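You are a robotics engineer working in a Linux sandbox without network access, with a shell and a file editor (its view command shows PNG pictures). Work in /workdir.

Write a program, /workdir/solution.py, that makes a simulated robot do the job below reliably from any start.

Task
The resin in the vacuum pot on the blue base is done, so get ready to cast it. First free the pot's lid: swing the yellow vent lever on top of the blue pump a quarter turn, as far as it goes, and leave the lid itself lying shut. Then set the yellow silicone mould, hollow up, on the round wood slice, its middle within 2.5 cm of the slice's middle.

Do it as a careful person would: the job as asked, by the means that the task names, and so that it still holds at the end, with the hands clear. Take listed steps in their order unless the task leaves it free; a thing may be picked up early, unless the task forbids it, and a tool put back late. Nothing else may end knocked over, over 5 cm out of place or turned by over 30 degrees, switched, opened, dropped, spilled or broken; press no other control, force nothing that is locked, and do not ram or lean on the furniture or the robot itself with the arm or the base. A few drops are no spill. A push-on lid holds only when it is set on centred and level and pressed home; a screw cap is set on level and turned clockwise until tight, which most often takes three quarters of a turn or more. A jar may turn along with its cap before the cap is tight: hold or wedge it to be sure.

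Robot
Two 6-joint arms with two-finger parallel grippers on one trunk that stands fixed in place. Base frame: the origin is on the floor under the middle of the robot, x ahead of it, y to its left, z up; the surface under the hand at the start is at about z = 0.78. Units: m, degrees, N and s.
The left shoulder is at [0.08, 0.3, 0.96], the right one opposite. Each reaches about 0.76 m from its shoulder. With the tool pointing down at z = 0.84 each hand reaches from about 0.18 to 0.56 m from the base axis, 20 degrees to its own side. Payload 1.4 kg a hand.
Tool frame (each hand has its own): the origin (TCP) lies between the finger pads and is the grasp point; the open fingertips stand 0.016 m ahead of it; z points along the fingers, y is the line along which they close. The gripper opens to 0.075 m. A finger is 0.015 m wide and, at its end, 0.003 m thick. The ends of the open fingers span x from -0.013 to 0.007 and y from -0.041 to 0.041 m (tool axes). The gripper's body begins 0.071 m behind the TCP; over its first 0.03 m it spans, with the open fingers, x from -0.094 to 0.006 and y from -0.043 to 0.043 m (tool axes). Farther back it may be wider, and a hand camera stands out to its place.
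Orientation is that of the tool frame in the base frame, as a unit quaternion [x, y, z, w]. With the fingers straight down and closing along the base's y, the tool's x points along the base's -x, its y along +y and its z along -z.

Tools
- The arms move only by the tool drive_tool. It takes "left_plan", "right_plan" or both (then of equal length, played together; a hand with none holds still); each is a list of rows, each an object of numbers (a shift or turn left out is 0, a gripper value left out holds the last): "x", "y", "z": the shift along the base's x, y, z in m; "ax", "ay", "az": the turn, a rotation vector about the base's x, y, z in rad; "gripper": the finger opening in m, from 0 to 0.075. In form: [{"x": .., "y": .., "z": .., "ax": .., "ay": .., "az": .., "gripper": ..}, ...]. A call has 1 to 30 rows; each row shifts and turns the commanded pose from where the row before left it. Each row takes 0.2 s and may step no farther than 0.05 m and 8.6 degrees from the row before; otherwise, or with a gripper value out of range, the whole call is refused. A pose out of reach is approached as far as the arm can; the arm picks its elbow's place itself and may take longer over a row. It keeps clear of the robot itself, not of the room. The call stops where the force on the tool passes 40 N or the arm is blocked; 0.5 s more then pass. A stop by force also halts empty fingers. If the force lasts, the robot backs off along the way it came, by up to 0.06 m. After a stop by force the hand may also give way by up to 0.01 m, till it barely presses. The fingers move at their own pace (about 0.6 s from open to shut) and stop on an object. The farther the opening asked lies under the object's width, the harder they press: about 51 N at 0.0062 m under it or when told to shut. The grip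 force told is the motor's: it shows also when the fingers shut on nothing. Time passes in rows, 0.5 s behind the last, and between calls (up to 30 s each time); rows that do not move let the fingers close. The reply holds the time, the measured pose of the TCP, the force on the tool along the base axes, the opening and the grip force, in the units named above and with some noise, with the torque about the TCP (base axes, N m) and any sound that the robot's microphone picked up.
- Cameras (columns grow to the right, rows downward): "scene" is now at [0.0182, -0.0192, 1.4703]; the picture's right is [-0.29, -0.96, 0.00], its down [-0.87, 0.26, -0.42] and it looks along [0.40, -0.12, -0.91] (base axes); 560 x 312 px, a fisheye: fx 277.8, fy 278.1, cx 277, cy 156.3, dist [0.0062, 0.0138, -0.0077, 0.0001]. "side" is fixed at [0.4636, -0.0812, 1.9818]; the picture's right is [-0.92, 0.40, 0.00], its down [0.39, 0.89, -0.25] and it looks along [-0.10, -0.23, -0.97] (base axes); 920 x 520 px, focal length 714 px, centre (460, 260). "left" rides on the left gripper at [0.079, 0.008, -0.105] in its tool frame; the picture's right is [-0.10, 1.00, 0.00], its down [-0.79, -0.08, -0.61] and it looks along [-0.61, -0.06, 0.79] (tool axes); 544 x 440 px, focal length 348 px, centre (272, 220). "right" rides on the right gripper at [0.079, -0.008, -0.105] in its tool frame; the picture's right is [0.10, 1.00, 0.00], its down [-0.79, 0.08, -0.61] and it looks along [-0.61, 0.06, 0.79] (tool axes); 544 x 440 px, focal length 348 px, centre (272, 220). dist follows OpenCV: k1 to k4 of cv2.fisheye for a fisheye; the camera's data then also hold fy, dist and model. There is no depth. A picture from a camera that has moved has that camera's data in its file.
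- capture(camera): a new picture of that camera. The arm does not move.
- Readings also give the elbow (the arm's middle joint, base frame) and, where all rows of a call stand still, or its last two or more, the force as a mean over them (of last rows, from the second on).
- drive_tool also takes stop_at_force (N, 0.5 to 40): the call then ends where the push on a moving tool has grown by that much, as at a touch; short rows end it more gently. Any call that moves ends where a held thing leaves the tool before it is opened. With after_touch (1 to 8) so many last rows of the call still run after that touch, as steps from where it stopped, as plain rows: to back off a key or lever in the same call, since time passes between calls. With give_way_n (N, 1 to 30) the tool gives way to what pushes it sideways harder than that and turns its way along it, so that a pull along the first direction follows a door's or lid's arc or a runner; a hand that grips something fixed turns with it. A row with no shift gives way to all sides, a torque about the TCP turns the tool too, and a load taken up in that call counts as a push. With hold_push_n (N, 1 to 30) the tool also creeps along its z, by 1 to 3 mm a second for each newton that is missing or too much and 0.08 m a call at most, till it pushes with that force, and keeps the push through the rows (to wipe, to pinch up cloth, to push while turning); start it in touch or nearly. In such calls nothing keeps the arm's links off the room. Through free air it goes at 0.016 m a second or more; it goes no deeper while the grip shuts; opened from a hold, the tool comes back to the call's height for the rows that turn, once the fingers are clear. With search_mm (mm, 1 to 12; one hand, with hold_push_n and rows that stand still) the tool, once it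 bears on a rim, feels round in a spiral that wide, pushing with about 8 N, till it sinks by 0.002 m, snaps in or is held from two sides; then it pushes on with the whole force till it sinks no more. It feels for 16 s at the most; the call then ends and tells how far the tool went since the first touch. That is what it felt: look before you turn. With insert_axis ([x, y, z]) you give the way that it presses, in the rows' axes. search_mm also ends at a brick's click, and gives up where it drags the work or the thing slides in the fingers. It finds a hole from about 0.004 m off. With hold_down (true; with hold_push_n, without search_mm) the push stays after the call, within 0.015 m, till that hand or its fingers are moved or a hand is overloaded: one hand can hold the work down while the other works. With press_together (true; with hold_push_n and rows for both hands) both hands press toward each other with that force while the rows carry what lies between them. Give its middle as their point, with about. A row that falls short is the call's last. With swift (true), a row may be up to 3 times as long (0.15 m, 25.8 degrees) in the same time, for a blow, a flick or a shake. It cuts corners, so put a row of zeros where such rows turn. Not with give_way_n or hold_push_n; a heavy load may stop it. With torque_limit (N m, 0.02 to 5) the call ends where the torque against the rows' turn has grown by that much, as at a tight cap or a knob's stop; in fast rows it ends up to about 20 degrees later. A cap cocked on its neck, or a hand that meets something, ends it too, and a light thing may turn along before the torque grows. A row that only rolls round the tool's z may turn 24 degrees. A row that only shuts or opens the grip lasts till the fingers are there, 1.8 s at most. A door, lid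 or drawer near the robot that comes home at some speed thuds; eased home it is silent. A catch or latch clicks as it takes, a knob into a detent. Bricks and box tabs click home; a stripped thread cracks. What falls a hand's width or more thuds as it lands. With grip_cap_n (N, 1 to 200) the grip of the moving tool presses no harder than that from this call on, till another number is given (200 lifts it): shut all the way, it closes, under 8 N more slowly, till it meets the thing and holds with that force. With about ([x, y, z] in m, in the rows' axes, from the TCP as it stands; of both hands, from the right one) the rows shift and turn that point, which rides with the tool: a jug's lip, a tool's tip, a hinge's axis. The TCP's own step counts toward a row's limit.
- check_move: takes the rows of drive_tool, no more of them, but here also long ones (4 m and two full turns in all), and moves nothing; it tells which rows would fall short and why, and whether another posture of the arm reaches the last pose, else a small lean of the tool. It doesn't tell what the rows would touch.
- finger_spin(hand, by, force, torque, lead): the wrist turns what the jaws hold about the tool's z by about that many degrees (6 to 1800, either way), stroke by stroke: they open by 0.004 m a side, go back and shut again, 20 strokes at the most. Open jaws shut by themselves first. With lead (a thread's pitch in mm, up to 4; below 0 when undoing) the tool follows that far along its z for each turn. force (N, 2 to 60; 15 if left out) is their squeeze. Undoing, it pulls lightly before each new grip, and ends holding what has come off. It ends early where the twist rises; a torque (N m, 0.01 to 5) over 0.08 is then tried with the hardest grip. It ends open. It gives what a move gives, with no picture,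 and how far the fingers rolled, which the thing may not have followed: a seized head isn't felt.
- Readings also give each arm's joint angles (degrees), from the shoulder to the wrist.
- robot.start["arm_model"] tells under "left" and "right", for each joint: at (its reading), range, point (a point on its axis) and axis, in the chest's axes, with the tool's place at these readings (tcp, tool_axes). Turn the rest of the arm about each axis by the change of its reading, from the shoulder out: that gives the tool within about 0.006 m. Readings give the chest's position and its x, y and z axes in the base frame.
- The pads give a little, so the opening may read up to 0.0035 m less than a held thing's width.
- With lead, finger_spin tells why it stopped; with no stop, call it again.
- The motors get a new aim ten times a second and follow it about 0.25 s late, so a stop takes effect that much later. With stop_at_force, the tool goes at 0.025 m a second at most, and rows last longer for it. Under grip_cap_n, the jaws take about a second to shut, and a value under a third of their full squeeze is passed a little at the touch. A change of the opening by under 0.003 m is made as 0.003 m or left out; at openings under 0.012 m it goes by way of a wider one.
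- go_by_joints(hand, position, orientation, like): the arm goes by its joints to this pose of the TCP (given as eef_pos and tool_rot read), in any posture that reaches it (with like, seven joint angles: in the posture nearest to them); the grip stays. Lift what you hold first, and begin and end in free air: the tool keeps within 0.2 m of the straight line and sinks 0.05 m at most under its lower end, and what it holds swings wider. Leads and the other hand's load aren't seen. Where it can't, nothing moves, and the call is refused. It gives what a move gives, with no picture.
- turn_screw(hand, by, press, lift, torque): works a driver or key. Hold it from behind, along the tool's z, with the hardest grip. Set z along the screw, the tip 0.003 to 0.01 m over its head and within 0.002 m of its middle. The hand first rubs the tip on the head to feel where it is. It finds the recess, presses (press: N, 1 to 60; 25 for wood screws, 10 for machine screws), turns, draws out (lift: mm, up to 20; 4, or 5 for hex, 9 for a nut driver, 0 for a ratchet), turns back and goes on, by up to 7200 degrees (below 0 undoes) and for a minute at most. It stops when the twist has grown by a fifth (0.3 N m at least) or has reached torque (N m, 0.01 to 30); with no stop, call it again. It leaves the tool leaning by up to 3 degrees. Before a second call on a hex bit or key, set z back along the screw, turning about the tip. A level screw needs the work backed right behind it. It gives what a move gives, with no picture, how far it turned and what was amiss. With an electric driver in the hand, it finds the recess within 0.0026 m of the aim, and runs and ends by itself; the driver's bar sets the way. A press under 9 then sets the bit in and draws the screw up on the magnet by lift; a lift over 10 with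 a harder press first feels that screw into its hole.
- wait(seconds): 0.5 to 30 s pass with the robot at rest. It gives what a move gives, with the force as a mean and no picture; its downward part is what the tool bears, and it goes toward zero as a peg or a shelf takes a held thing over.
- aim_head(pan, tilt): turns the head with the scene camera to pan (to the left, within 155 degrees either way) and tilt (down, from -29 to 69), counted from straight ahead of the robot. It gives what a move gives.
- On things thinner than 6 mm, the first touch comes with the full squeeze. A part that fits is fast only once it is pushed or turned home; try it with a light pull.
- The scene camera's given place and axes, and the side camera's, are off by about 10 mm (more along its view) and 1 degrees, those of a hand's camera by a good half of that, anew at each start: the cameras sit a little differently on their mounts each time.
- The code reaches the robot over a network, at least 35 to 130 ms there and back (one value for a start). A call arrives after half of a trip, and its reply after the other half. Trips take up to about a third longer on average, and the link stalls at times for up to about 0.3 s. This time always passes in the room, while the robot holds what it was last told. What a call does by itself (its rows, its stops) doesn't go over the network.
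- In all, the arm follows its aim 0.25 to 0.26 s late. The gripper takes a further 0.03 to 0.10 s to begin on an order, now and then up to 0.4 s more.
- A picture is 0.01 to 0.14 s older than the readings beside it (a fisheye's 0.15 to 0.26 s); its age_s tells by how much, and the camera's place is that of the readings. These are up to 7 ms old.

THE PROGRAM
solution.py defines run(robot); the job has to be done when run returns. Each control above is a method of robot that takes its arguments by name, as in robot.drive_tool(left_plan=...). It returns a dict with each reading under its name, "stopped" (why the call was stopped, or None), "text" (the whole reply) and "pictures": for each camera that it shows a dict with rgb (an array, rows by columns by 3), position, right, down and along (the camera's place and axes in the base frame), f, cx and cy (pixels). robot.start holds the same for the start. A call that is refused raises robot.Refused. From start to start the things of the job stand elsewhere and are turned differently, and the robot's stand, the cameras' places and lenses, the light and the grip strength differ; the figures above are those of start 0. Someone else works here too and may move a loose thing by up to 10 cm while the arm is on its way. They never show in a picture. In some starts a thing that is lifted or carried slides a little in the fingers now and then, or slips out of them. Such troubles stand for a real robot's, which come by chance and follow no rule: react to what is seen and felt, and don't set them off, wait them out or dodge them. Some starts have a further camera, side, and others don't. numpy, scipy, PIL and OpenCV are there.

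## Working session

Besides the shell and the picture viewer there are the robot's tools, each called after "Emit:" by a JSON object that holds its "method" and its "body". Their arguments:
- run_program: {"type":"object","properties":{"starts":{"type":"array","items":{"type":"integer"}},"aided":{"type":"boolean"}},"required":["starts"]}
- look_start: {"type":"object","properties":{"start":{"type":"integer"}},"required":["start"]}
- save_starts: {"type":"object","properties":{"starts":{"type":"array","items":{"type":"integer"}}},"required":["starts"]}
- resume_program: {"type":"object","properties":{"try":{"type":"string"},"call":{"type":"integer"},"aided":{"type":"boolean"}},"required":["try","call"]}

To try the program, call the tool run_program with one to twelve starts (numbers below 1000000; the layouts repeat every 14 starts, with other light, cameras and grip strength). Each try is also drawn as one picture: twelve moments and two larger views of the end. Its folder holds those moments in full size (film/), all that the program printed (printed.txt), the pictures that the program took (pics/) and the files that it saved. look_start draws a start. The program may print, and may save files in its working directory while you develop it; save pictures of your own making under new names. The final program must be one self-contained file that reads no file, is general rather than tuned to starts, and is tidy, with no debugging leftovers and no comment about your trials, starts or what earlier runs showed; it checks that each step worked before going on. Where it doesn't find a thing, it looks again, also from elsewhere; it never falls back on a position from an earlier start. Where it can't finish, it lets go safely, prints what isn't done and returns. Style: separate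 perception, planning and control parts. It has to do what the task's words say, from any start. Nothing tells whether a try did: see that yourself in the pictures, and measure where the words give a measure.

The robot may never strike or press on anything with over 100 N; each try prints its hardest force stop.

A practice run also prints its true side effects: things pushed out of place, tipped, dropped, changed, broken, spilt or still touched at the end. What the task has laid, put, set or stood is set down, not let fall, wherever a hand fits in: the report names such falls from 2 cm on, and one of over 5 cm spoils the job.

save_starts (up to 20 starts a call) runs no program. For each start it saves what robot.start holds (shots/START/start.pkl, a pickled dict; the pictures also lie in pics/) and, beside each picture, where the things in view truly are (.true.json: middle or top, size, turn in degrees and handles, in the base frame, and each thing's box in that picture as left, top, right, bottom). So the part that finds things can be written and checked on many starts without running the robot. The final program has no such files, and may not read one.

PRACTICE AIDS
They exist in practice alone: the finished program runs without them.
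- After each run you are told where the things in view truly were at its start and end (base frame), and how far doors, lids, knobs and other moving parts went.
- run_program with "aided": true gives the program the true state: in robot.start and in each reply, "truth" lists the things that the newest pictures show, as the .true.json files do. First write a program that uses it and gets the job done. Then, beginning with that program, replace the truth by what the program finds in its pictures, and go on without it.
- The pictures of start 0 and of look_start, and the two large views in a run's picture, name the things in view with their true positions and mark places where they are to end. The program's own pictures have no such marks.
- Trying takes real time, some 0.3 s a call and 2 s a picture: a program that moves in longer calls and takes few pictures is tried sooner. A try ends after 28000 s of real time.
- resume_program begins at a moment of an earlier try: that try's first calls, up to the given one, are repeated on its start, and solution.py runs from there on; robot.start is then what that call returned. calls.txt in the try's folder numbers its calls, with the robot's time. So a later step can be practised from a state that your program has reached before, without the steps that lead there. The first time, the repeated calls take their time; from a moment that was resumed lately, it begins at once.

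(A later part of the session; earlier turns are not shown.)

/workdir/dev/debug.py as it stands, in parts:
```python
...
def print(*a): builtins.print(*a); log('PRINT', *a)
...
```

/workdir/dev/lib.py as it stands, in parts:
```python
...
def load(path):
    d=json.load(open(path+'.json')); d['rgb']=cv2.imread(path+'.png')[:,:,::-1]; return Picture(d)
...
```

Emit:
{"method": "run_program", "body": {"starts": [1022,1023,1024,1025,1026,1027,1028]}}

```text
start 1022: the program ran to its end; ended at 102 s after 84 calls; force stops 0; side effects: none; picture: runs/031_start1022/film.png
truly, at the start (base frame, m): vent valve middle [0.569, -0.562, 0.959], turned to 0.0 degrees (shut 0.0, open 90.0); yellow silicone mould middle [0.374, -0.099, 0.788], turned -60.0 degrees; large wood slice face top [0.39, -0.237, 0.794], turned 168.0 degrees; rusty nail middle [0.157, -0.695, 0.785], turned -118.0 degrees; kitchen scale tare button middle [0.236, -0.544, 0.799], slid to -0.0 (shut 0.0, open 0.002); rusty nail middle [0.202, -0.742, 0.785], turned -90.0 degrees; big rusty nail middle [0.088, -0.698, 0.786], turned -142.0 degrees; kitchen scale middle [0.337, -0.563, 0.789], turned -133.0 degrees; rusty nail middle [0.066, -0.723, 0.785], turned -11.0 degrees; dry piece of bark middle [0.172, -0.792, 0.786], turned -135.0 degrees; compass needle middle [0.078, -0.763, 0.792], turned to 0.0 degrees (shut 0.0, open 360.0); compass middle [0.08, -0.764, 0.79], turned -118.0 degrees; big rusty nail middle [0.039, -0.717, 0.786], turned 79.0 degrees; wooden stirring stick middle [0.344, -0.879, 0.784], turned -49.0 degrees; foam brush middle [0.06, -0.915, 0.79], turned -166.0 degrees; wooden stirring stick middle [0.331, -0.892, 0.784], turned -44.0 degrees
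truly, at the end (base frame, m): vent valve middle [0.569, -0.538, 0.959], turned to 90.0 degrees (shut 0.0, open 90.0); yellow silicone mould middle [0.385, -0.238, 0.802], turned -60.0 degrees; large wood slice face top [0.39, -0.237, 0.794], turned 168.0 degrees; kitchen scale tare button middle [0.236, -0.544, 0.799], slid to -0.0 (shut 0.0, open 0.002); rusty nail middle [0.157, -0.695, 0.785], turned -118.0 degrees; big rusty nail middle [0.088, -0.698, 0.786], turned -142.0 degrees; kitchen scale middle [0.337, -0.563, 0.789], turned -133.0 degrees; rusty nail middle [0.202, -0.742, 0.785], turned -90.0 degrees; rusty nail middle [0.066, -0.723, 0.785], turned -11.0 degrees; big rusty nail middle [0.039, -0.717, 0.786], turned 79.0 degrees; rusty nail middle [0.07, -0.754, 0.785], turned -162.0 degrees; compass needle middle [0.078, -0.763, 0.792], turned to 0.0 degrees (shut 0.0, open 360.0); compass middle [0.08, -0.764, 0.79], turned -118.0 degrees; dry piece of bark middle [0.172, -0.792, 0.786], turned -135.0 degrees; work lamp arm middle [0.297, -0.882, 1.198], turned to 0.0 degrees (shut 0.0, open -75.0); resin-wet nail middle [-0.042, -0.848, 0.792], turned -135.0 degrees
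truly, parts that move: vent valve turns from 0 (shut) to 90 (open) degrees: 0 at the start, 0 to 90 on the way, 90 at the end; kitchen scale tare button slides from 0 (shut) to 2 (open) mm: -0 at the start, -0 to -0 on the way, -0 at the end; compass needle turns from 0 (shut) to 360 (open) degrees: 0 at the start, 0 to 0 on the way, 0 at the end; vacuum pump switch turns from -14 (shut) to 14 (open) degrees: -14 at the start, -14 to -14 on the way, -14 at the end; degasser lid turns from 0 (shut) to 100 (open) degrees: -0 at the start, -0 to -0 on the way, -0 at the end; work lamp arm turns from 0 (shut) to -75 (open) degrees: 0 at the start, 0 to 0 on the way, 0 at the end; work lamp switch turns from -14 (shut) to 14 (open) degrees: 14 at the start, 14 to 14 on the way, 14 at the end; vacuum gauge needle turns from 0 (shut) to 275 (open) degrees: -0 at the start, -0 to -0 on the way, -0 at the end
Done: the pot is vented and the mould lies on the slice.

start 1023: the program ran to its end; ended at 129 s after 98 calls; force stops 0; side effects: none; picture: runs/031_start1023/film.png
truly, at the start (base frame, m): vent valve middle [0.545, 0.7, 0.959], turned to 0.0 degrees (shut 0.0, open 90.0); yellow silicone mould middle [0.381, 0.172, 0.788], turned -136.0 degrees; large wood slice face top [0.294, 0.327, 0.794], turned 138.0 degrees; plastic cup middle [0.368, 0.75, 0.871], turned 0.0 degrees; degasser lid middle [0.368, 0.754, 0.954], turned to -0.0 degrees (shut 0.0, open 100.0); sponge middle [-0.06, 0.63, 0.816]; rough wood slice middle [0.294, 0.327, 0.787], turned -172.0 degrees
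truly, at the end (base frame, m): vent valve middle [0.528, 0.683, 0.959], turned to 90.0 degrees (shut 0.0, open 90.0); yellow silicone mould middle [0.286, 0.333, 0.802], turned -135.0 degrees; large wood slice face top [0.294, 0.327, 0.794], turned 139.0 degrees; degasser lid middle [0.368, 0.754, 0.954], turned to -0.0 degrees (shut 0.0, open 100.0); sponge middle [-0.06, 0.63, 0.816]; plastic cup middle [0.368, 0.75, 0.871], turned 0.0 degrees; rough wood slice middle [0.294, 0.327, 0.787], turned -171.0 degrees; vacuum pump switch middle [0.528, 0.635, 0.838], turned to -14.0 degrees (shut -14.0, open 14.0)
truly, parts that move: vent valve turns from 0 (shut) to 90 (open) degrees: 0 at the start, 0 to 90 on the way, 90 at the end; degasser lid turns from 0 (shut) to 100 (open) degrees: -0 at the start, -0 to -0 on the way, -0 at the end; vacuum pump switch turns from -14 (shut) to 14 (open) degrees: -14 at the start, -14 to -14 on the way, -14 at the end; work lamp switch turns from -14 (shut) to 14 (open) degrees: 14 at the start, 14 to 14 on the way, 14 at the end; vacuum gauge needle turns from 0 (shut) to 275 (open) degrees: -0 at the start, -0 to -0 on the way, -0 at the end
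Done: the pot is vented and the mould lies on the slice.

start 1024: the program ran to its end; ended at 178 s after 138 calls; force stops 0; side effects: none; picture: runs/031_start1024/film.png
truly, at the start (base frame, m): vent valve middle [0.534, -0.598, 0.959], turned to 0.0 degrees (shut 0.0, open 90.0); yellow silicone mould middle [0.299, -0.016, 0.788], turned 121.0 degrees; large wood slice face top [0.363, -0.168, 0.794], turned -155.0 degrees; rusty nail middle [0.166, -0.778, 0.785], turned -90.0 degrees; kitchen scale tare button middle [0.238, -0.457, 0.799], slid to -0.0 (shut 0.0, open 0.002); dry piece of bark middle [0.137, -0.827, 0.786], turned -135.0 degrees; compass middle [0.044, -0.799, 0.79], turned -118.0 degrees; kitchen scale middle [0.338, -0.475, 0.789], turned -133.0 degrees; wooden stirring stick middle [0.309, -0.914, 0.784], turned -49.0 degrees; wooden stirring stick middle [0.296, -0.928, 0.784], turned -44.0 degrees; vacuum pump switch middle [0.5, -0.54, 0.838], turned to -14.0 degrees (shut -14.0, open 14.0); wooden stirring stick middle [0.282, -0.941, 0.784], turned -39.0 degrees; foam brush middle [0.025, -0.95, 0.79], turned -166.0 degrees; resin-coated bark middle [-0.068, -0.896, 0.787], turned -135.0 degrees; work lamp switch middle [0.411, -0.98, 0.813], turned to 14.0 degrees (shut -14.0, open 14.0); small piece of bark middle [0.166, -1.05, 0.787], turned -155.0 degrees
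truly, at the end (base frame, m): vent valve middle [0.534, -0.573, 0.959], turned to 90.0 degrees (shut 0.0, open 90.0); yellow silicone mould middle [0.363, -0.171, 0.802], turned 37.0 degrees; large wood slice face top [0.363, -0.168, 0.794], turned -155.0 degrees; kitchen scale tare button middle [0.238, -0.457, 0.799], slid to -0.0 (shut 0.0, open 0.002); rusty nail middle [0.122, -0.73, 0.785], turned -118.0 degrees; big rusty nail middle [0.052, -0.733, 0.786], turned -142.0 degrees; kitchen scale middle [0.338, -0.475, 0.789], turned -133.0 degrees; rusty nail middle [0.166, -0.778, 0.785], turned -90.0 degrees; rusty nail middle [0.031, -0.759, 0.785], turned -11.0 degrees; big rusty nail middle [0.003, -0.752, 0.786], turned 79.0 degrees; rusty nail middle [0.034, -0.789, 0.785], turned -162.0 degrees; compass needle middle [0.042, -0.798, 0.792], turned to 0.0 degrees (shut 0.0, open 360.0); compass middle [0.044, -0.799, 0.79], turned -118.0 degrees; dry piece of bark middle [0.137, -0.827, 0.786], turned -135.0 degrees; vacuum pump switch middle [0.5, -0.54, 0.838], turned to -14.0 degrees (shut -14.0, open 14.0); work lamp arm middle [0.262, -0.917, 1.198], turned to 0.0 degrees (shut 0.0, open -75.0)
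truly, parts that move: vent valve turns from 0 (shut) to 90 (open) degrees: 0 at the start, 0 to 90 on the way, 90 at the end; kitchen scale tare button slides from 0 (shut) to 2 (open) mm: -0 at the start, -0 to -0 on the way, -0 at the end; vacuum pump switch turns from -14 (shut) to 14 (open) degrees: -14 at the start, -14 to -14 on the way, -14 at the end; work lamp switch turns from -14 (shut) to 14 (open) degrees: 14 at the start, 14 to 14 on the way, 14 at the end; degasser lid turns from 0 (shut) to 100 (open) degrees: -0 at the start, -0 to -0 on the way, -0 at the end; work lamp arm turns from 0 (shut) to -75 (open) degrees: 0 at the start, 0 to 0 on the way, 0 at the end; vacuum gauge needle turns from 0 (shut) to 275 (open) degrees: -0 at the start, -0 to -0 on the way, -0 at the end; compass needle turns from 0 (shut) to 360 (open) degrees: 0 at the start, 0 to 0 on the way, 0 at the end
Setback: the mould lies where the hand must stand differently.
Done: the pot is vented and the mould lies on the slice.

start 1025: the program ran to its end; ended at 118 s after 95 calls; force stops 0; side effects: none; picture: runs/031_start1025/film.png
truly, at the start (base frame, m): vent valve middle [0.75, 0.005, 0.959], turned to 0.0 degrees (shut 0.0, open 90.0); yellow silicone mould middle [0.23, 0.075, 0.788], turned 70.0 degrees; large wood slice face top [0.247, 0.209, 0.794], turned -96.0 degrees; kitchen scale tare button middle [0.441, -0.152, 0.799], slid to -0.0 (shut 0.0, open 0.002); big rusty nail middle [0.506, -0.432, 0.786], turned -97.0 degrees; rusty nail middle [0.553, -0.38, 0.785], turned -73.0 degrees; rough wood slice middle [0.247, 0.209, 0.787], turned -46.0 degrees; rusty nail middle [0.508, -0.465, 0.785], turned 34.0 degrees;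 big rusty nail middle [0.484, -0.479, 0.786], turned 124.0 degrees; rusty nail middle [0.532, -0.484, 0.785], turned -117.0 degrees; compass needle middle [0.544, -0.485, 0.792], turned to 0.0 degrees (shut 0.0, open 360.0); rusty nail middle [0.618, -0.383, 0.785], turned -45.0 degrees; compass middle [0.546, -0.484, 0.79], turned -73.0 degrees; kitchen scale middle [0.525, -0.094, 0.789], turned -88.0 degrees; dry piece of bark middle [0.631, -0.438, 0.786], turned -90.0 degrees; resin-coated bark middle [0.536, -0.632, 0.787], turned -90.0 degrees
truly, at the end (base frame, m): vent valve middle [0.733, 0.022, 0.959], turned to 90.0 degrees (shut 0.0, open 90.0); yellow silicone mould middle [0.248, 0.209, 0.802], turned 150.0 degrees; large wood slice face top [0.247, 0.209, 0.794], turned -96.0 degrees; rough wood slice middle [0.247, 0.209, 0.787], turned -46.0 degrees; kitchen scale tare button middle [0.441, -0.152, 0.799], slid to -0.0 (shut 0.0, open 0.002); big rusty nail middle [0.506, -0.432, 0.786], turned -97.0 degrees; rusty nail middle [0.553, -0.38, 0.785], turned -73.0 degrees; big rusty nail middle [0.484, -0.479, 0.786], turned 124.0 degrees; rusty nail middle [0.508, -0.465, 0.785], turned 34.0 degrees; rusty nail middle [0.532, -0.484, 0.785], turned -117.0 degrees; kitchen scale middle [0.525, -0.094, 0.789], turned -88.0 degrees; compass needle middle [0.544, -0.485, 0.792], turned to 0.0 degrees (shut 0.0, open 360.0); compass middle [0.546, -0.484, 0.79], turned -73.0 degrees; rusty nail middle [0.618, -0.383, 0.785], turned -45.0 degrees; dry piece of bark middle [0.631, -0.438, 0.786], turned -90.0 degrees; resin-coated bark middle [0.536, -0.632, 0.787], turned -90.0 degrees
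truly, parts that move: vent valve turns from 0 (shut) to 90 (open) degrees: 0 at the start, 0 to 90 on the way, 90 at the end; kitchen scale tare button slides from 0 (shut) to 2 (open) mm: -0 at the start, -0 to -0 on the way, -0 at the end; compass needle turns from 0 (shut) to 360 (open) degrees: 0 at the start, 0 to 0 on the way, 0 at the end; vacuum pump switch turns from -14 (shut) to 14 (open) degrees: -14 at the start, -14 to -14 on the way, -14 at the end; degasser lid turns from 0 (shut) to 100 (open) degrees: -0 at the start, -0 to -0 on the way, -0 at the end; work lamp arm turns from 0 (shut) to -75 (open) degrees: 0 at the start, 0 to 0 on the way, 0 at the end; vacuum gauge needle turns from 0 (shut) to 275 (open) degrees: -0 at the start, -0 to -0 on the way, -0 at the end; work lamp switch turns from -14 (shut) to 14 (open) degrees: 14 at the start, 14 to 14 on the way, 14 at the end
Done: the pot is vented and the mould lies on the slice.

start 1026: the program ran to its end; ended at 155 s after 121 calls; force stops 0; side effects: none; picture: runs/031_start1026/film.png
truly, at the start (base frame, m): vent valve middle [0.75, 0.005, 0.959], turned to 0.0 degrees (shut 0.0, open 90.0); yellow silicone mould middle [0.333, 0.123, 0.788], turned 78.0 degrees; large wood slice face top [0.527, 0.14, 0.794], turned -140.0 degrees; big rusty nail middle [0.506, -0.432, 0.786], turned -97.0 degrees; rusty nail middle [0.553, -0.38, 0.785], turned -73.0 degrees; rusty nail middle [0.508, -0.465, 0.785], turned 34.0 degrees; big rusty nail middle [0.484, -0.479, 0.786], turned 124.0 degrees; rough wood slice middle [0.527, 0.14, 0.787], turned -90.0 degrees; kitchen scale tare button middle [0.608, -0.218, 0.799], slid to -0.0 (shut 0.0, open 0.002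); rusty nail middle [0.532, -0.484, 0.785], turned -117.0 degrees; rusty nail middle [0.618, -0.383, 0.785], turned -45.0 degrees; compass needle middle [0.544, -0.485, 0.792], turned to 0.0 degrees (shut 0.0, open 360.0); compass middle [0.546, -0.484, 0.79], turned -73.0 degrees; dry piece of bark middle [0.631, -0.438, 0.786], turned -90.0 degrees; kitchen scale middle [0.692, -0.16, 0.789], turned -88.0 degrees; resin-coated bark middle [0.536, -0.632, 0.787], turned -90.0 degrees
truly, at the end (base frame, m): vent valve middle [0.733, 0.022, 0.959], turned to 90.0 degrees (shut 0.0, open 90.0); yellow silicone mould middle [0.527, 0.14, 0.802], turned -32.0 degrees; large wood slice face top [0.527, 0.14, 0.794], turned -140.0 degrees; big rusty nail middle [0.506, -0.432, 0.786], turned -97.0 degrees; rusty nail middle [0.553, -0.38, 0.785], turned -73.0 degrees; big rusty nail middle [0.484, -0.479, 0.786], turned 124.0 degrees; rusty nail middle [0.508, -0.465, 0.785], turned 34.0 degrees; rough wood slice middle [0.527, 0.14, 0.787], turned -90.0 degrees; rusty nail middle [0.532, -0.484, 0.785], turned -117.0 degrees; kitchen scale tare button middle [0.608, -0.218, 0.799], slid to -0.0 (shut 0.0, open 0.002); compass needle middle [0.544, -0.485, 0.792], turned to 0.0 degrees (shut 0.0, open 360.0); compass middle [0.546, -0.484, 0.79], turned -73.0 degrees; rusty nail middle [0.618, -0.383, 0.785], turned -45.0 degrees; dry piece of bark middle [0.631, -0.438, 0.786], turned -90.0 degrees; kitchen scale middle [0.692, -0.16, 0.789], turned -88.0 degrees; resin-coated bark middle [0.536, -0.632, 0.787], turned -90.0 degrees
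truly, parts that move: vent valve turns from 0 (shut) to 90 (open) degrees: 0 at the start, 0 to 90 on the way, 90 at the end; kitchen scale tare button slides from 0 (shut) to 2 (open) mm: -0 at the start, -0 to -0 on the way, -0 at the end; compass needle turns from 0 (shut) to 360 (open) degrees: 0 at the start, 0 to 0 on the way, 0 at the end; vacuum pump switch turns from -14 (shut) to 14 (open) degrees: -14 at the start, -14 to -14 on the way, -14 at the end; degasser lid turns from 0 (shut) to 100 (open) degrees: -0 at the start, -0 to -0 on the way, -0 at the end; work lamp arm turns from 0 (shut) to -75 (open) degrees: 0 at the start, 0 to 0 on the way, 0 at the end; work lamp switch turns from -14 (shut) to 14 (open) degrees: 14 at the start, 14 to 14 on the way, 14 at the end
Setback: the mould lies where the hand must stand differently.
Done: the pot is vented and the mould lies on the slice.

start 1027: the program ran to its end; ended at 109 s after 84 calls; force stops 0; side effects: none; picture: runs/031_start1027/film.png
truly, at the start (base frame, m): vent valve middle [0.75, 0.005, 0.959], turned to 0.0 degrees (shut 0.0, open 90.0); yellow silicone mould middle [0.323, 0.018, 0.788], turned -161.0 degrees; large wood slice face top [0.393, 0.15, 0.794], turned 127.0 degrees; rough wood slice middle [0.393, 0.15, 0.787], turned 177.0 degrees; kitchen scale tare button middle [0.538, -0.218, 0.799], slid to -0.0 (shut 0.0, open 0.002); big rusty nail middle [0.506, -0.432, 0.786], turned -97.0 degrees; rusty nail middle [0.553, -0.38, 0.785], turned -73.0 degrees; rusty nail middle [0.508, -0.465, 0.785], turned 34.0 degrees; big rusty nail middle [0.484, -0.479, 0.786], turned 124.0 degrees; rusty nail middle [0.532, -0.484, 0.785], turned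 -117.0 degrees; rusty nail middle [0.618, -0.383, 0.785], turned -45.0 degrees; compass needle middle [0.544, -0.485, 0.792], turned to 0.0 degrees (shut 0.0, open 360.0); compass middle [0.546, -0.484, 0.79], turned -73.0 degrees; kitchen scale middle [0.622, -0.16, 0.789], turned -88.0 degrees; dry piece of bark middle [0.631, -0.438, 0.786], turned -90.0 degrees; resin-wet nail middle [0.515, -0.631, 0.792], turned 91.0 degrees
truly, at the end (base frame, m): vent valve middle [0.733, 0.022, 0.959], turned to 90.0 degrees (shut 0.0, open 90.0); yellow silicone mould middle [0.395, 0.152, 0.802], turned -160.0 degrees; large wood slice face top [0.393, 0.15, 0.794], turned 127.0 degrees; rough wood slice middle [0.393, 0.15, 0.787], turned 177.0 degrees; kitchen scale tare button middle [0.538, -0.218, 0.799], slid to -0.0 (shut 0.0, open 0.002); big rusty nail middle [0.506, -0.432, 0.786], turned -97.0 degrees; rusty nail middle [0.553, -0.38, 0.785], turned -73.0 degrees; big rusty nail middle [0.484, -0.479, 0.786], turned 124.0 degrees; rusty nail middle [0.508, -0.465, 0.785], turned 34.0 degrees; rusty nail middle [0.532, -0.484, 0.785], turned -117.0 degrees; compass needle middle [0.544, -0.485, 0.792], turned to 0.0 degrees (shut 0.0, open 360.0); compass middle [0.546, -0.484, 0.79], turned -73.0 degrees; rusty nail middle [0.618, -0.383, 0.785], turned -45.0 degrees; kitchen scale middle [0.622, -0.16, 0.789], turned -88.0 degrees; dry piece of bark middle [0.631, -0.438, 0.786], turned -90.0 degrees; resin-wet nail middle [0.515, -0.631, 0.792], turned 91.0 degrees
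truly, parts that move: vent valve turns from 0 (shut) to 90 (open) degrees: 0 at the start, 0 to 90 on the way, 90 at the end; kitchen scale tare button slides from 0 (shut) to 2 (open) mm: -0 at the start, -0 to -0 on the way, -0 at the end; compass needle turns from 0 (shut) to 360 (open) degrees: 0 at the start, 0 to 0 on the way, 0 at the end; vacuum pump switch turns from -14 (shut) to 14 (open) degrees: -14 at the start, -14 to -14 on the way, -14 at the end; degasser lid turns from 0 (shut) to 100 (open) degrees: -0 at the start, -0 to -0 on the way, -0 at the end; work lamp arm turns from 0 (shut) to -75 (open) degrees: 0 at the start, 0 to 0 on the way, 0 at the end; vacuum gauge needle turns from 0 (shut) to 275 (open) degrees: -0 at the start, -0 to -0 on the way, -0 at the end; work lamp switch turns from -14 (shut) to 14 (open) degrees: 14 at the start, 14 to 14 on the way, 14 at the end
Done: the pot is vented and the mould lies on the slice.

start 1028: the program ran to its end; ended at 105 s after 78 calls; force stops 0; side effects: none; picture: runs/031_start1028/film.png
truly, at the start (base frame, m): vent valve middle [0.75, 0.005, 0.959], turned to 0.0 degrees (shut 0.0, open 90.0); yellow silicone mould middle [0.261, 0.126, 0.788], turned 102.0 degrees; large wood slice face top [0.391, 0.081, 0.794], turned 141.0 degrees; kitchen scale tare button middle [0.441, -0.164, 0.799], slid to -0.0 (shut 0.0, open 0.002); big rusty nail middle [0.506, -0.432, 0.786], turned -97.0 degrees; rusty nail middle [0.553, -0.38, 0.785], turned -73.0 degrees; rusty nail middle [0.508, -0.465, 0.785], turned 34.0 degrees; big rusty nail middle [0.484, -0.479, 0.786], turned 124.0 degrees; rough wood slice middle [0.391, 0.081, 0.787], turned -169.0 degrees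; rusty nail middle [0.532, -0.484, 0.785], turned -117.0 degrees; kitchen scale middle [0.525, -0.106, 0.789], turned -88.0 degrees; rusty nail middle [0.618, -0.383, 0.785], turned -45.0 degrees; compass needle middle [0.544, -0.485, 0.792], turned to 0.0 degrees (shut 0.0, open 360.0); compass middle [0.546, -0.484, 0.79], turned -73.0 degrees; dry piece of bark middle [0.631, -0.438, 0.786], turned -90.0 degrees; resin-coated bark middle [0.536, -0.632, 0.787], turned -90.0 degrees
truly, at the end (base frame, m): vent valve middle [0.733, 0.022, 0.959], turned to 90.0 degrees (shut 0.0, open 90.0); yellow silicone mould middle [0.394, 0.08, 0.802], turned 161.0 degrees; large wood slice face top [0.391, 0.081, 0.794], turned 141.0 degrees; kitchen scale tare button middle [0.441, -0.164, 0.799], slid to -0.0 (shut 0.0, open 0.002); big rusty nail middle [0.506, -0.432, 0.786], turned -97.0 degrees; rough wood slice middle [0.391, 0.081, 0.787], turned -169.0 degrees; rusty nail middle [0.553, -0.38, 0.785], turned -73.0 degrees; big rusty nail middle [0.484, -0.479, 0.786], turned 124.0 degrees; rusty nail middle [0.508, -0.465, 0.785], turned 34.0 degrees; kitchen scale middle [0.525, -0.106, 0.789], turned -88.0 degrees; rusty nail middle [0.532, -0.484, 0.785], turned -117.0 degrees; compass needle middle [0.544, -0.485, 0.792], turned to 0.0 degrees (shut 0.0, open 360.0); compass middle [0.546, -0.484, 0.79], turned -73.0 degrees; rusty nail middle [0.618, -0.383, 0.785], turned -45.0 degrees; dry piece of bark middle [0.631, -0.438, 0.786], turned -90.0 degrees; resin-coated bark middle [0.536, -0.632, 0.787], turned -90.0 degrees
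truly, parts that move: vent valve turns from 0 (shut) to 90 (open) degrees: 0 at the start, 0 to 90 on the way, 90 at the end; kitchen scale tare button slides from 0 (shut) to 2 (open) mm: -0 at the start, -0 to -0 on the way, -0 at the end; compass needle turns from 0 (shut) to 360 (open) degrees: 0 at the start, 0 to 0 on the way, 0 at the end; vacuum pump switch turns from -14 (shut) to 14 (open) degrees: -14 at the start, -14 to -14 on the way, -14 at the end; degasser lid turns from 0 (shut) to 100 (open) degrees: -0 at the start, -0 to -0 on the way, -0 at the end; work lamp arm turns from 0 (shut) to -75 (open) degrees: 0 at the start, 0 to 0 on the way, 0 at the end; vacuum gauge needle turns from 0 (shut) to 275 (open) degrees: -0 at the start, -0 to -0 on the way, -0 at the end; work lamp switch turns from -14 (shut) to 14 (open) degrees: 14 at the start, 14 to 14 on the way, 14 at the end
Done: the pot is vented and the mould lies on the slice.
```

```bash
cd /workdir && python - <<'EOF'
from PIL import Image, ImageDraw
import glob,os
def sheet(files,name,w=400,cols=4):
    ims=[]
    for f in files:
        im=Image.open(f).convert('RGB'); im=im.resize((w,int(im.height*w/im.width))); ImageDraw.Draw(im).text((4,4),f.split('/')[1][4:]+' '+os.path.basename(f),fill=(255,0,255)); ims.append(im)
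    h=max(i.height for i in ims); S=Image.new('RGB',(w*cols,h*((len(ims)+cols-1)//cols)))
    for k,i in enumerate(ims): S.paste(i,(k%cols*w,k//cols*h))
    S.save(name)
sheet([f'runs/030_start1020/pics/{n}_left.png' for n in ('007','026','062','076','106')],'dev/v_1020.png',w=400,cols=3)
for s in (1024,1026):
    fs=sorted(glob.glob(f'runs/031_start{s}/pics/*.png')); print([os.path.basename(f) for f in fs])
    k=[i for i,f in enumerate(fs) if 'scene' in f and not os.path.basename(f).startswith('00')][0]
    sheet(fs[k:k+12],f'dev/v_{s}.png',w=360,cols=4)
ends=[]
for r in sorted(glob.glob('runs/03[01]_*')):
    ends.append(sorted(glob.glob(r+'/pics/*.png'))[-1])
sheet(ends,'dev/v_ends.png',w=300,cols=5)
EOF
```

```text
['000_left.png', '000_right.png', '000_scene.png', '000_side.png', '003_scene.png', '008_right.png', '012_right.png', '016_right.png', '027_right.png', '059_right.png', '063_right.png', '068_right.png', '071_right.png', '094_right.png', '099_scene.png', '104_right.png', '109_right.png', '118_right.png', '122_right.png', '128_right.png', '131_right.png', '141_right.png', '145_right.png', '149_right.png', '152_right.png', '160_right.png']
['000_left.png', '000_right.png', '000_scene.png', '000_side.png', '003_scene.png', '007_right.png', '011_right.png', '018_right.png', '031_right.png', '044_right.png', '056_right.png', '092_right.png', '097_scene.png', '101_left.png', '106_left.png', '112_left.png', '116_left.png', '122_left.png', '135_left.png', '143_left.png']
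```

View /workdir/dev/v_1020.png

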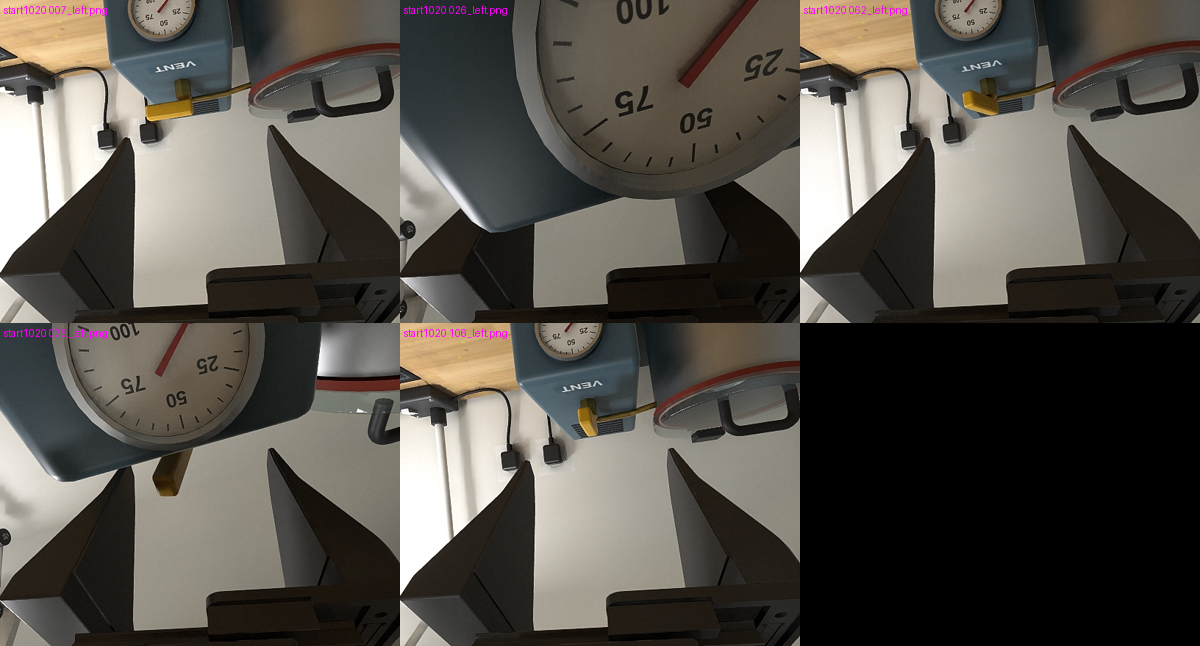

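View /workdir/dev/v_1024.png

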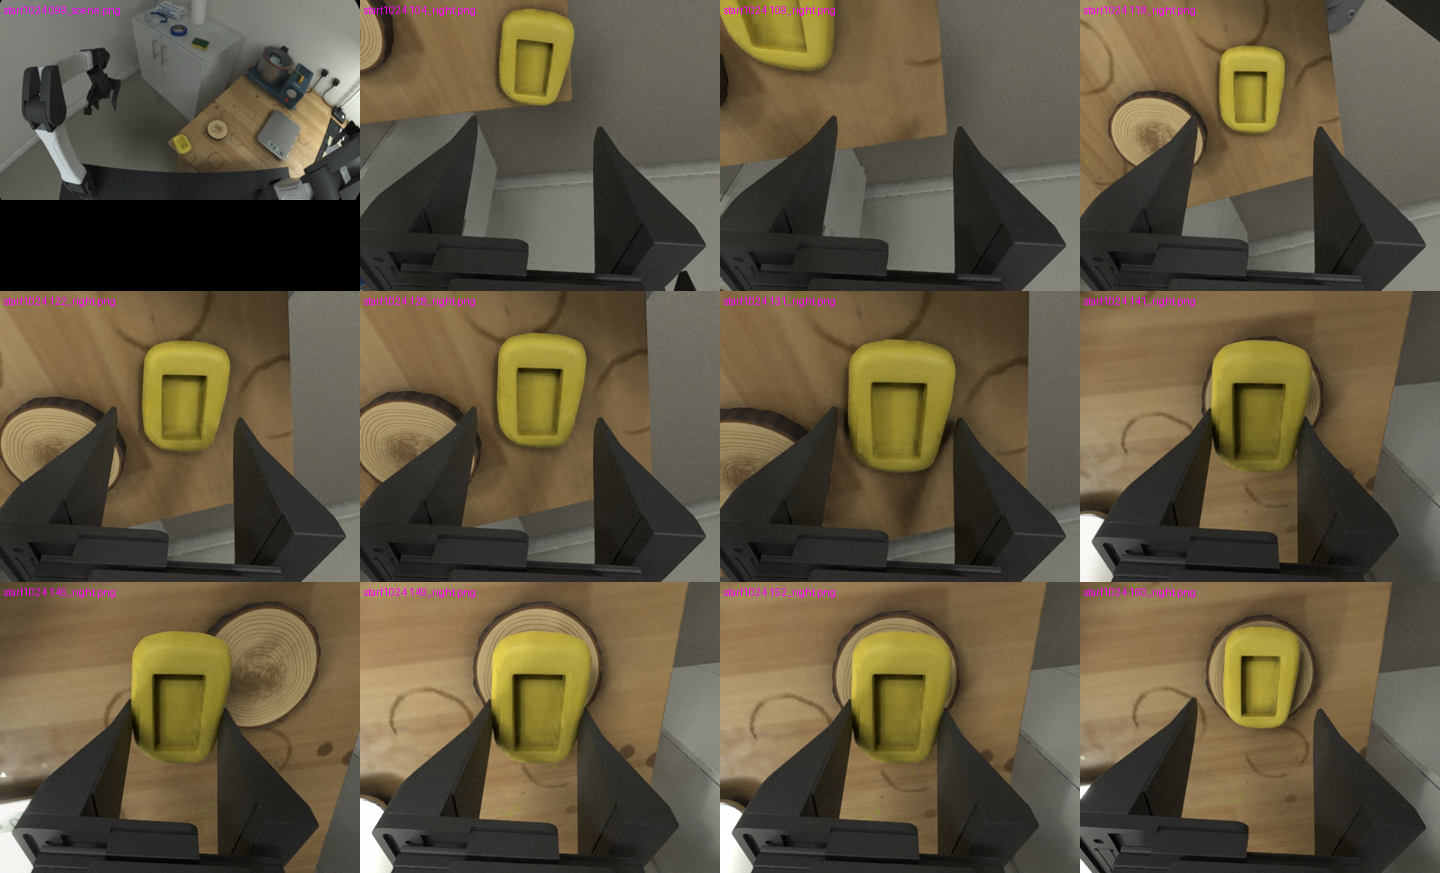

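View /workdir/dev/v_1026.png

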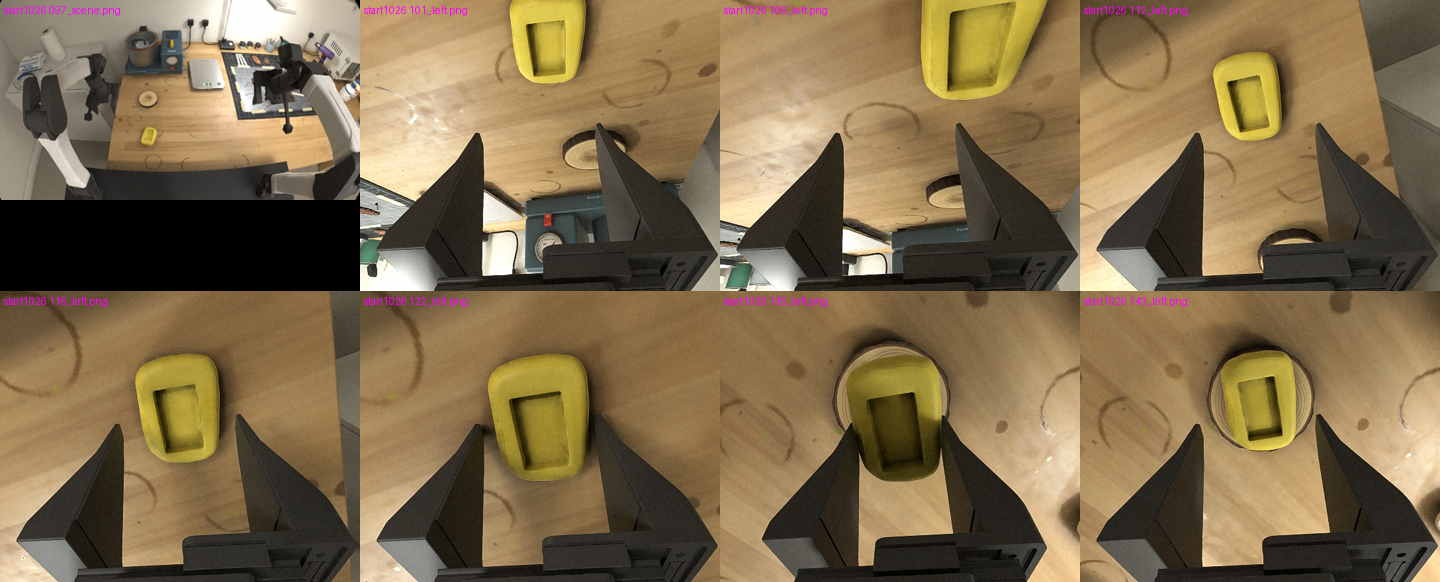

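View /workdir/dev/v_ends.png

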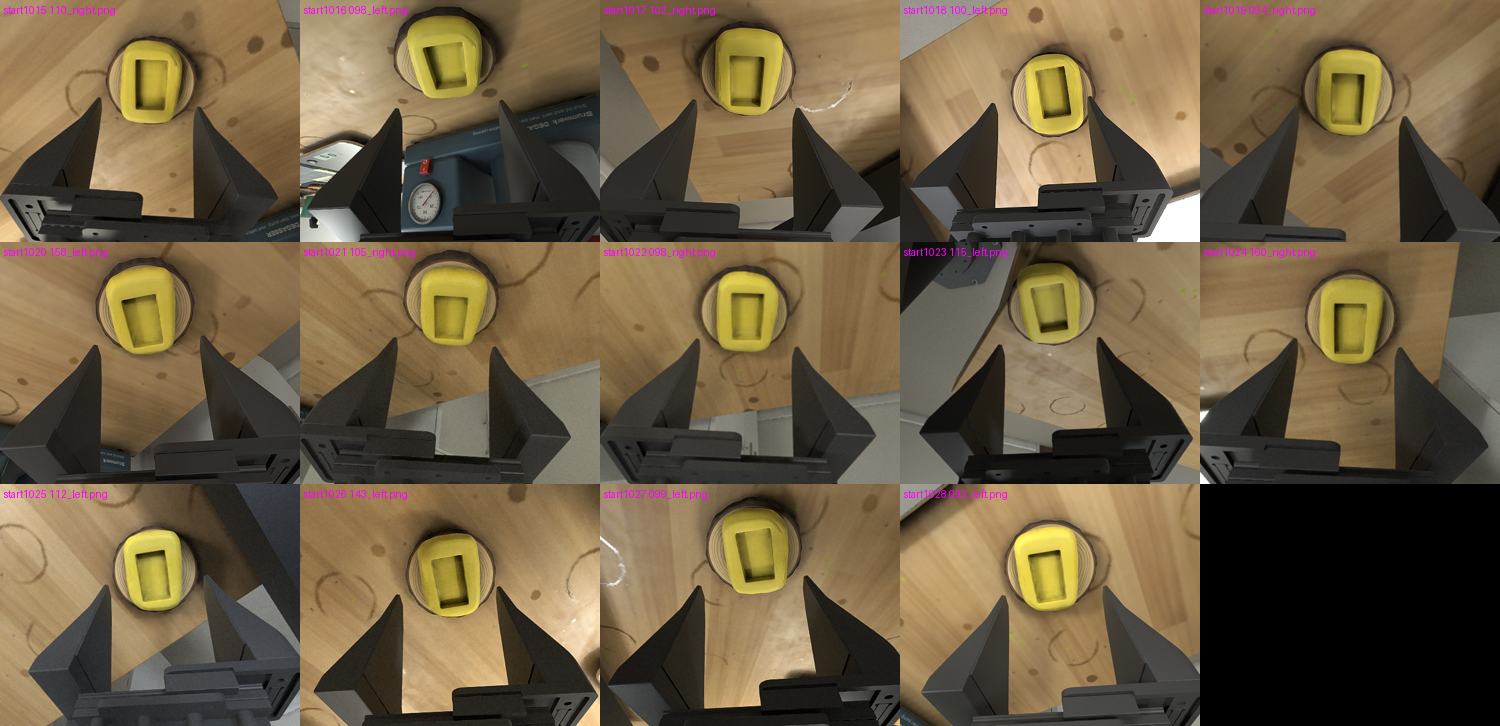

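```bash
cd /workdir && python - <<'EOF'
import glob,os,sys,json,numpy as np
from PIL import Image, ImageDraw
ims=[]
for r in sorted(glob.glob('runs/03[01]_*')):
    fs=[f for f in sorted(glob.glob(r+'/pics/*.png')) if not os.path.basename(f).startswith('000')]
    scenes=[i for i,f in enumerate(fs) if 'scene' in f]
    hand=fs[scenes[0]+1:scenes[1]]
    z=[json.load(open(f[:-4]+'.json'))['position'][2] for f in hand]
    views=[f for f,h in zip(hand,z) if abs(h-z[0])<0.02]
    print(r[5:],'strokes',len(views)-1,[os.path.basename(f)[:3] for f in views], 'same file' if open(r+'/solution.py').read()==open('solution.py').read() else 'DIFFERENT')
    if '1024' in r:
        for f in views:
            im=Image.open(f).convert('RGB'); ImageDraw.Draw(im).text((4,4),os.path.basename(f),fill=(255,0,255)); ims.append(im)
S=Image.new('RGB',(544*len(ims),440))
for k,i in enumerate(ims): S.paste(i,(544*k,0))
S.save('dev/v_1024b.png')
EOF
md5sum solution.py dev/final_v2.py; grep -n "open(\|pickle\|truth\|debug" solution.py
```

```text
030_start1015 strokes 1 ['008', '062'] same file
030_start1016 strokes 1 ['007', '056'] same file
030_start1017 strokes 1 ['008', '064'] same file
030_start1018 strokes 1 ['007', '058'] same file
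030_start1019 strokes 1 ['008', '054'] same file
030_start1020 strokes 2 ['007', '062', '106'] same file
030_start1021 strokes 1 ['008', '057'] same file
031_start1022 strokes 1 ['008', '060'] same file
031_start1023 strokes 1 ['008', '077'] same file
031_start1024 strokes 2 ['008', '059', '094'] same file
031_start1025 strokes 1 ['007', '075'] same file
031_start1026 strokes 1 ['007', '092'] same file
031_start1027 strokes 1 ['007', '056'] same file
031_start1028 strokes 1 ['007', '057'] same file
a928a154148130bc15c5487a89414193  solution.py
a928a154148130bc15c5487a89414193  dev/final_v2.py
```

View /workdir/dev/v_1024b.png

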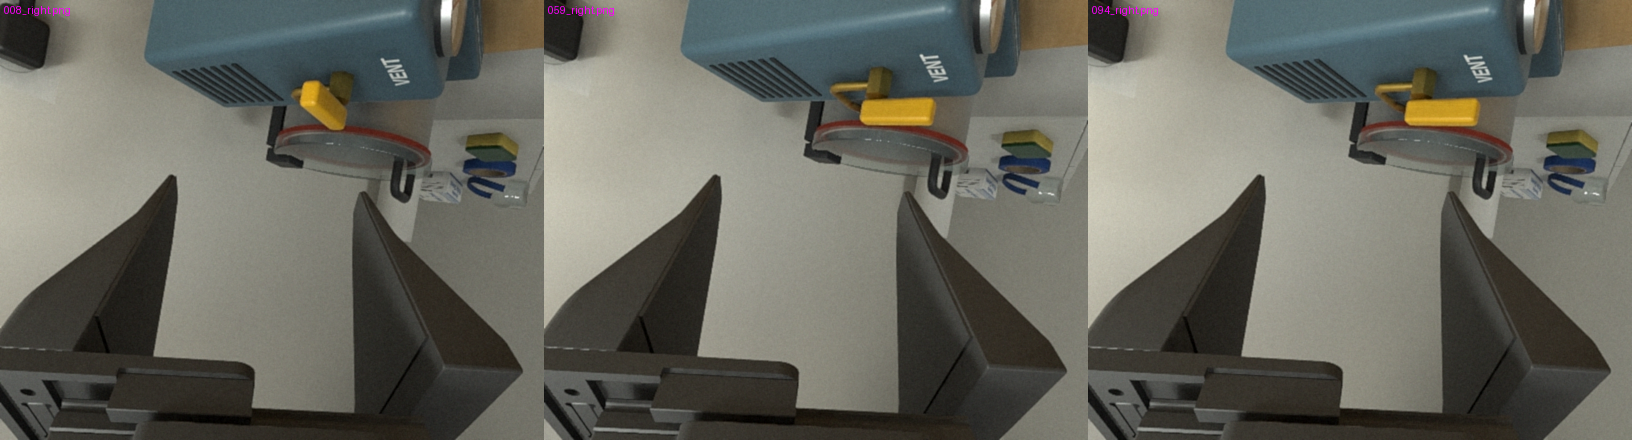

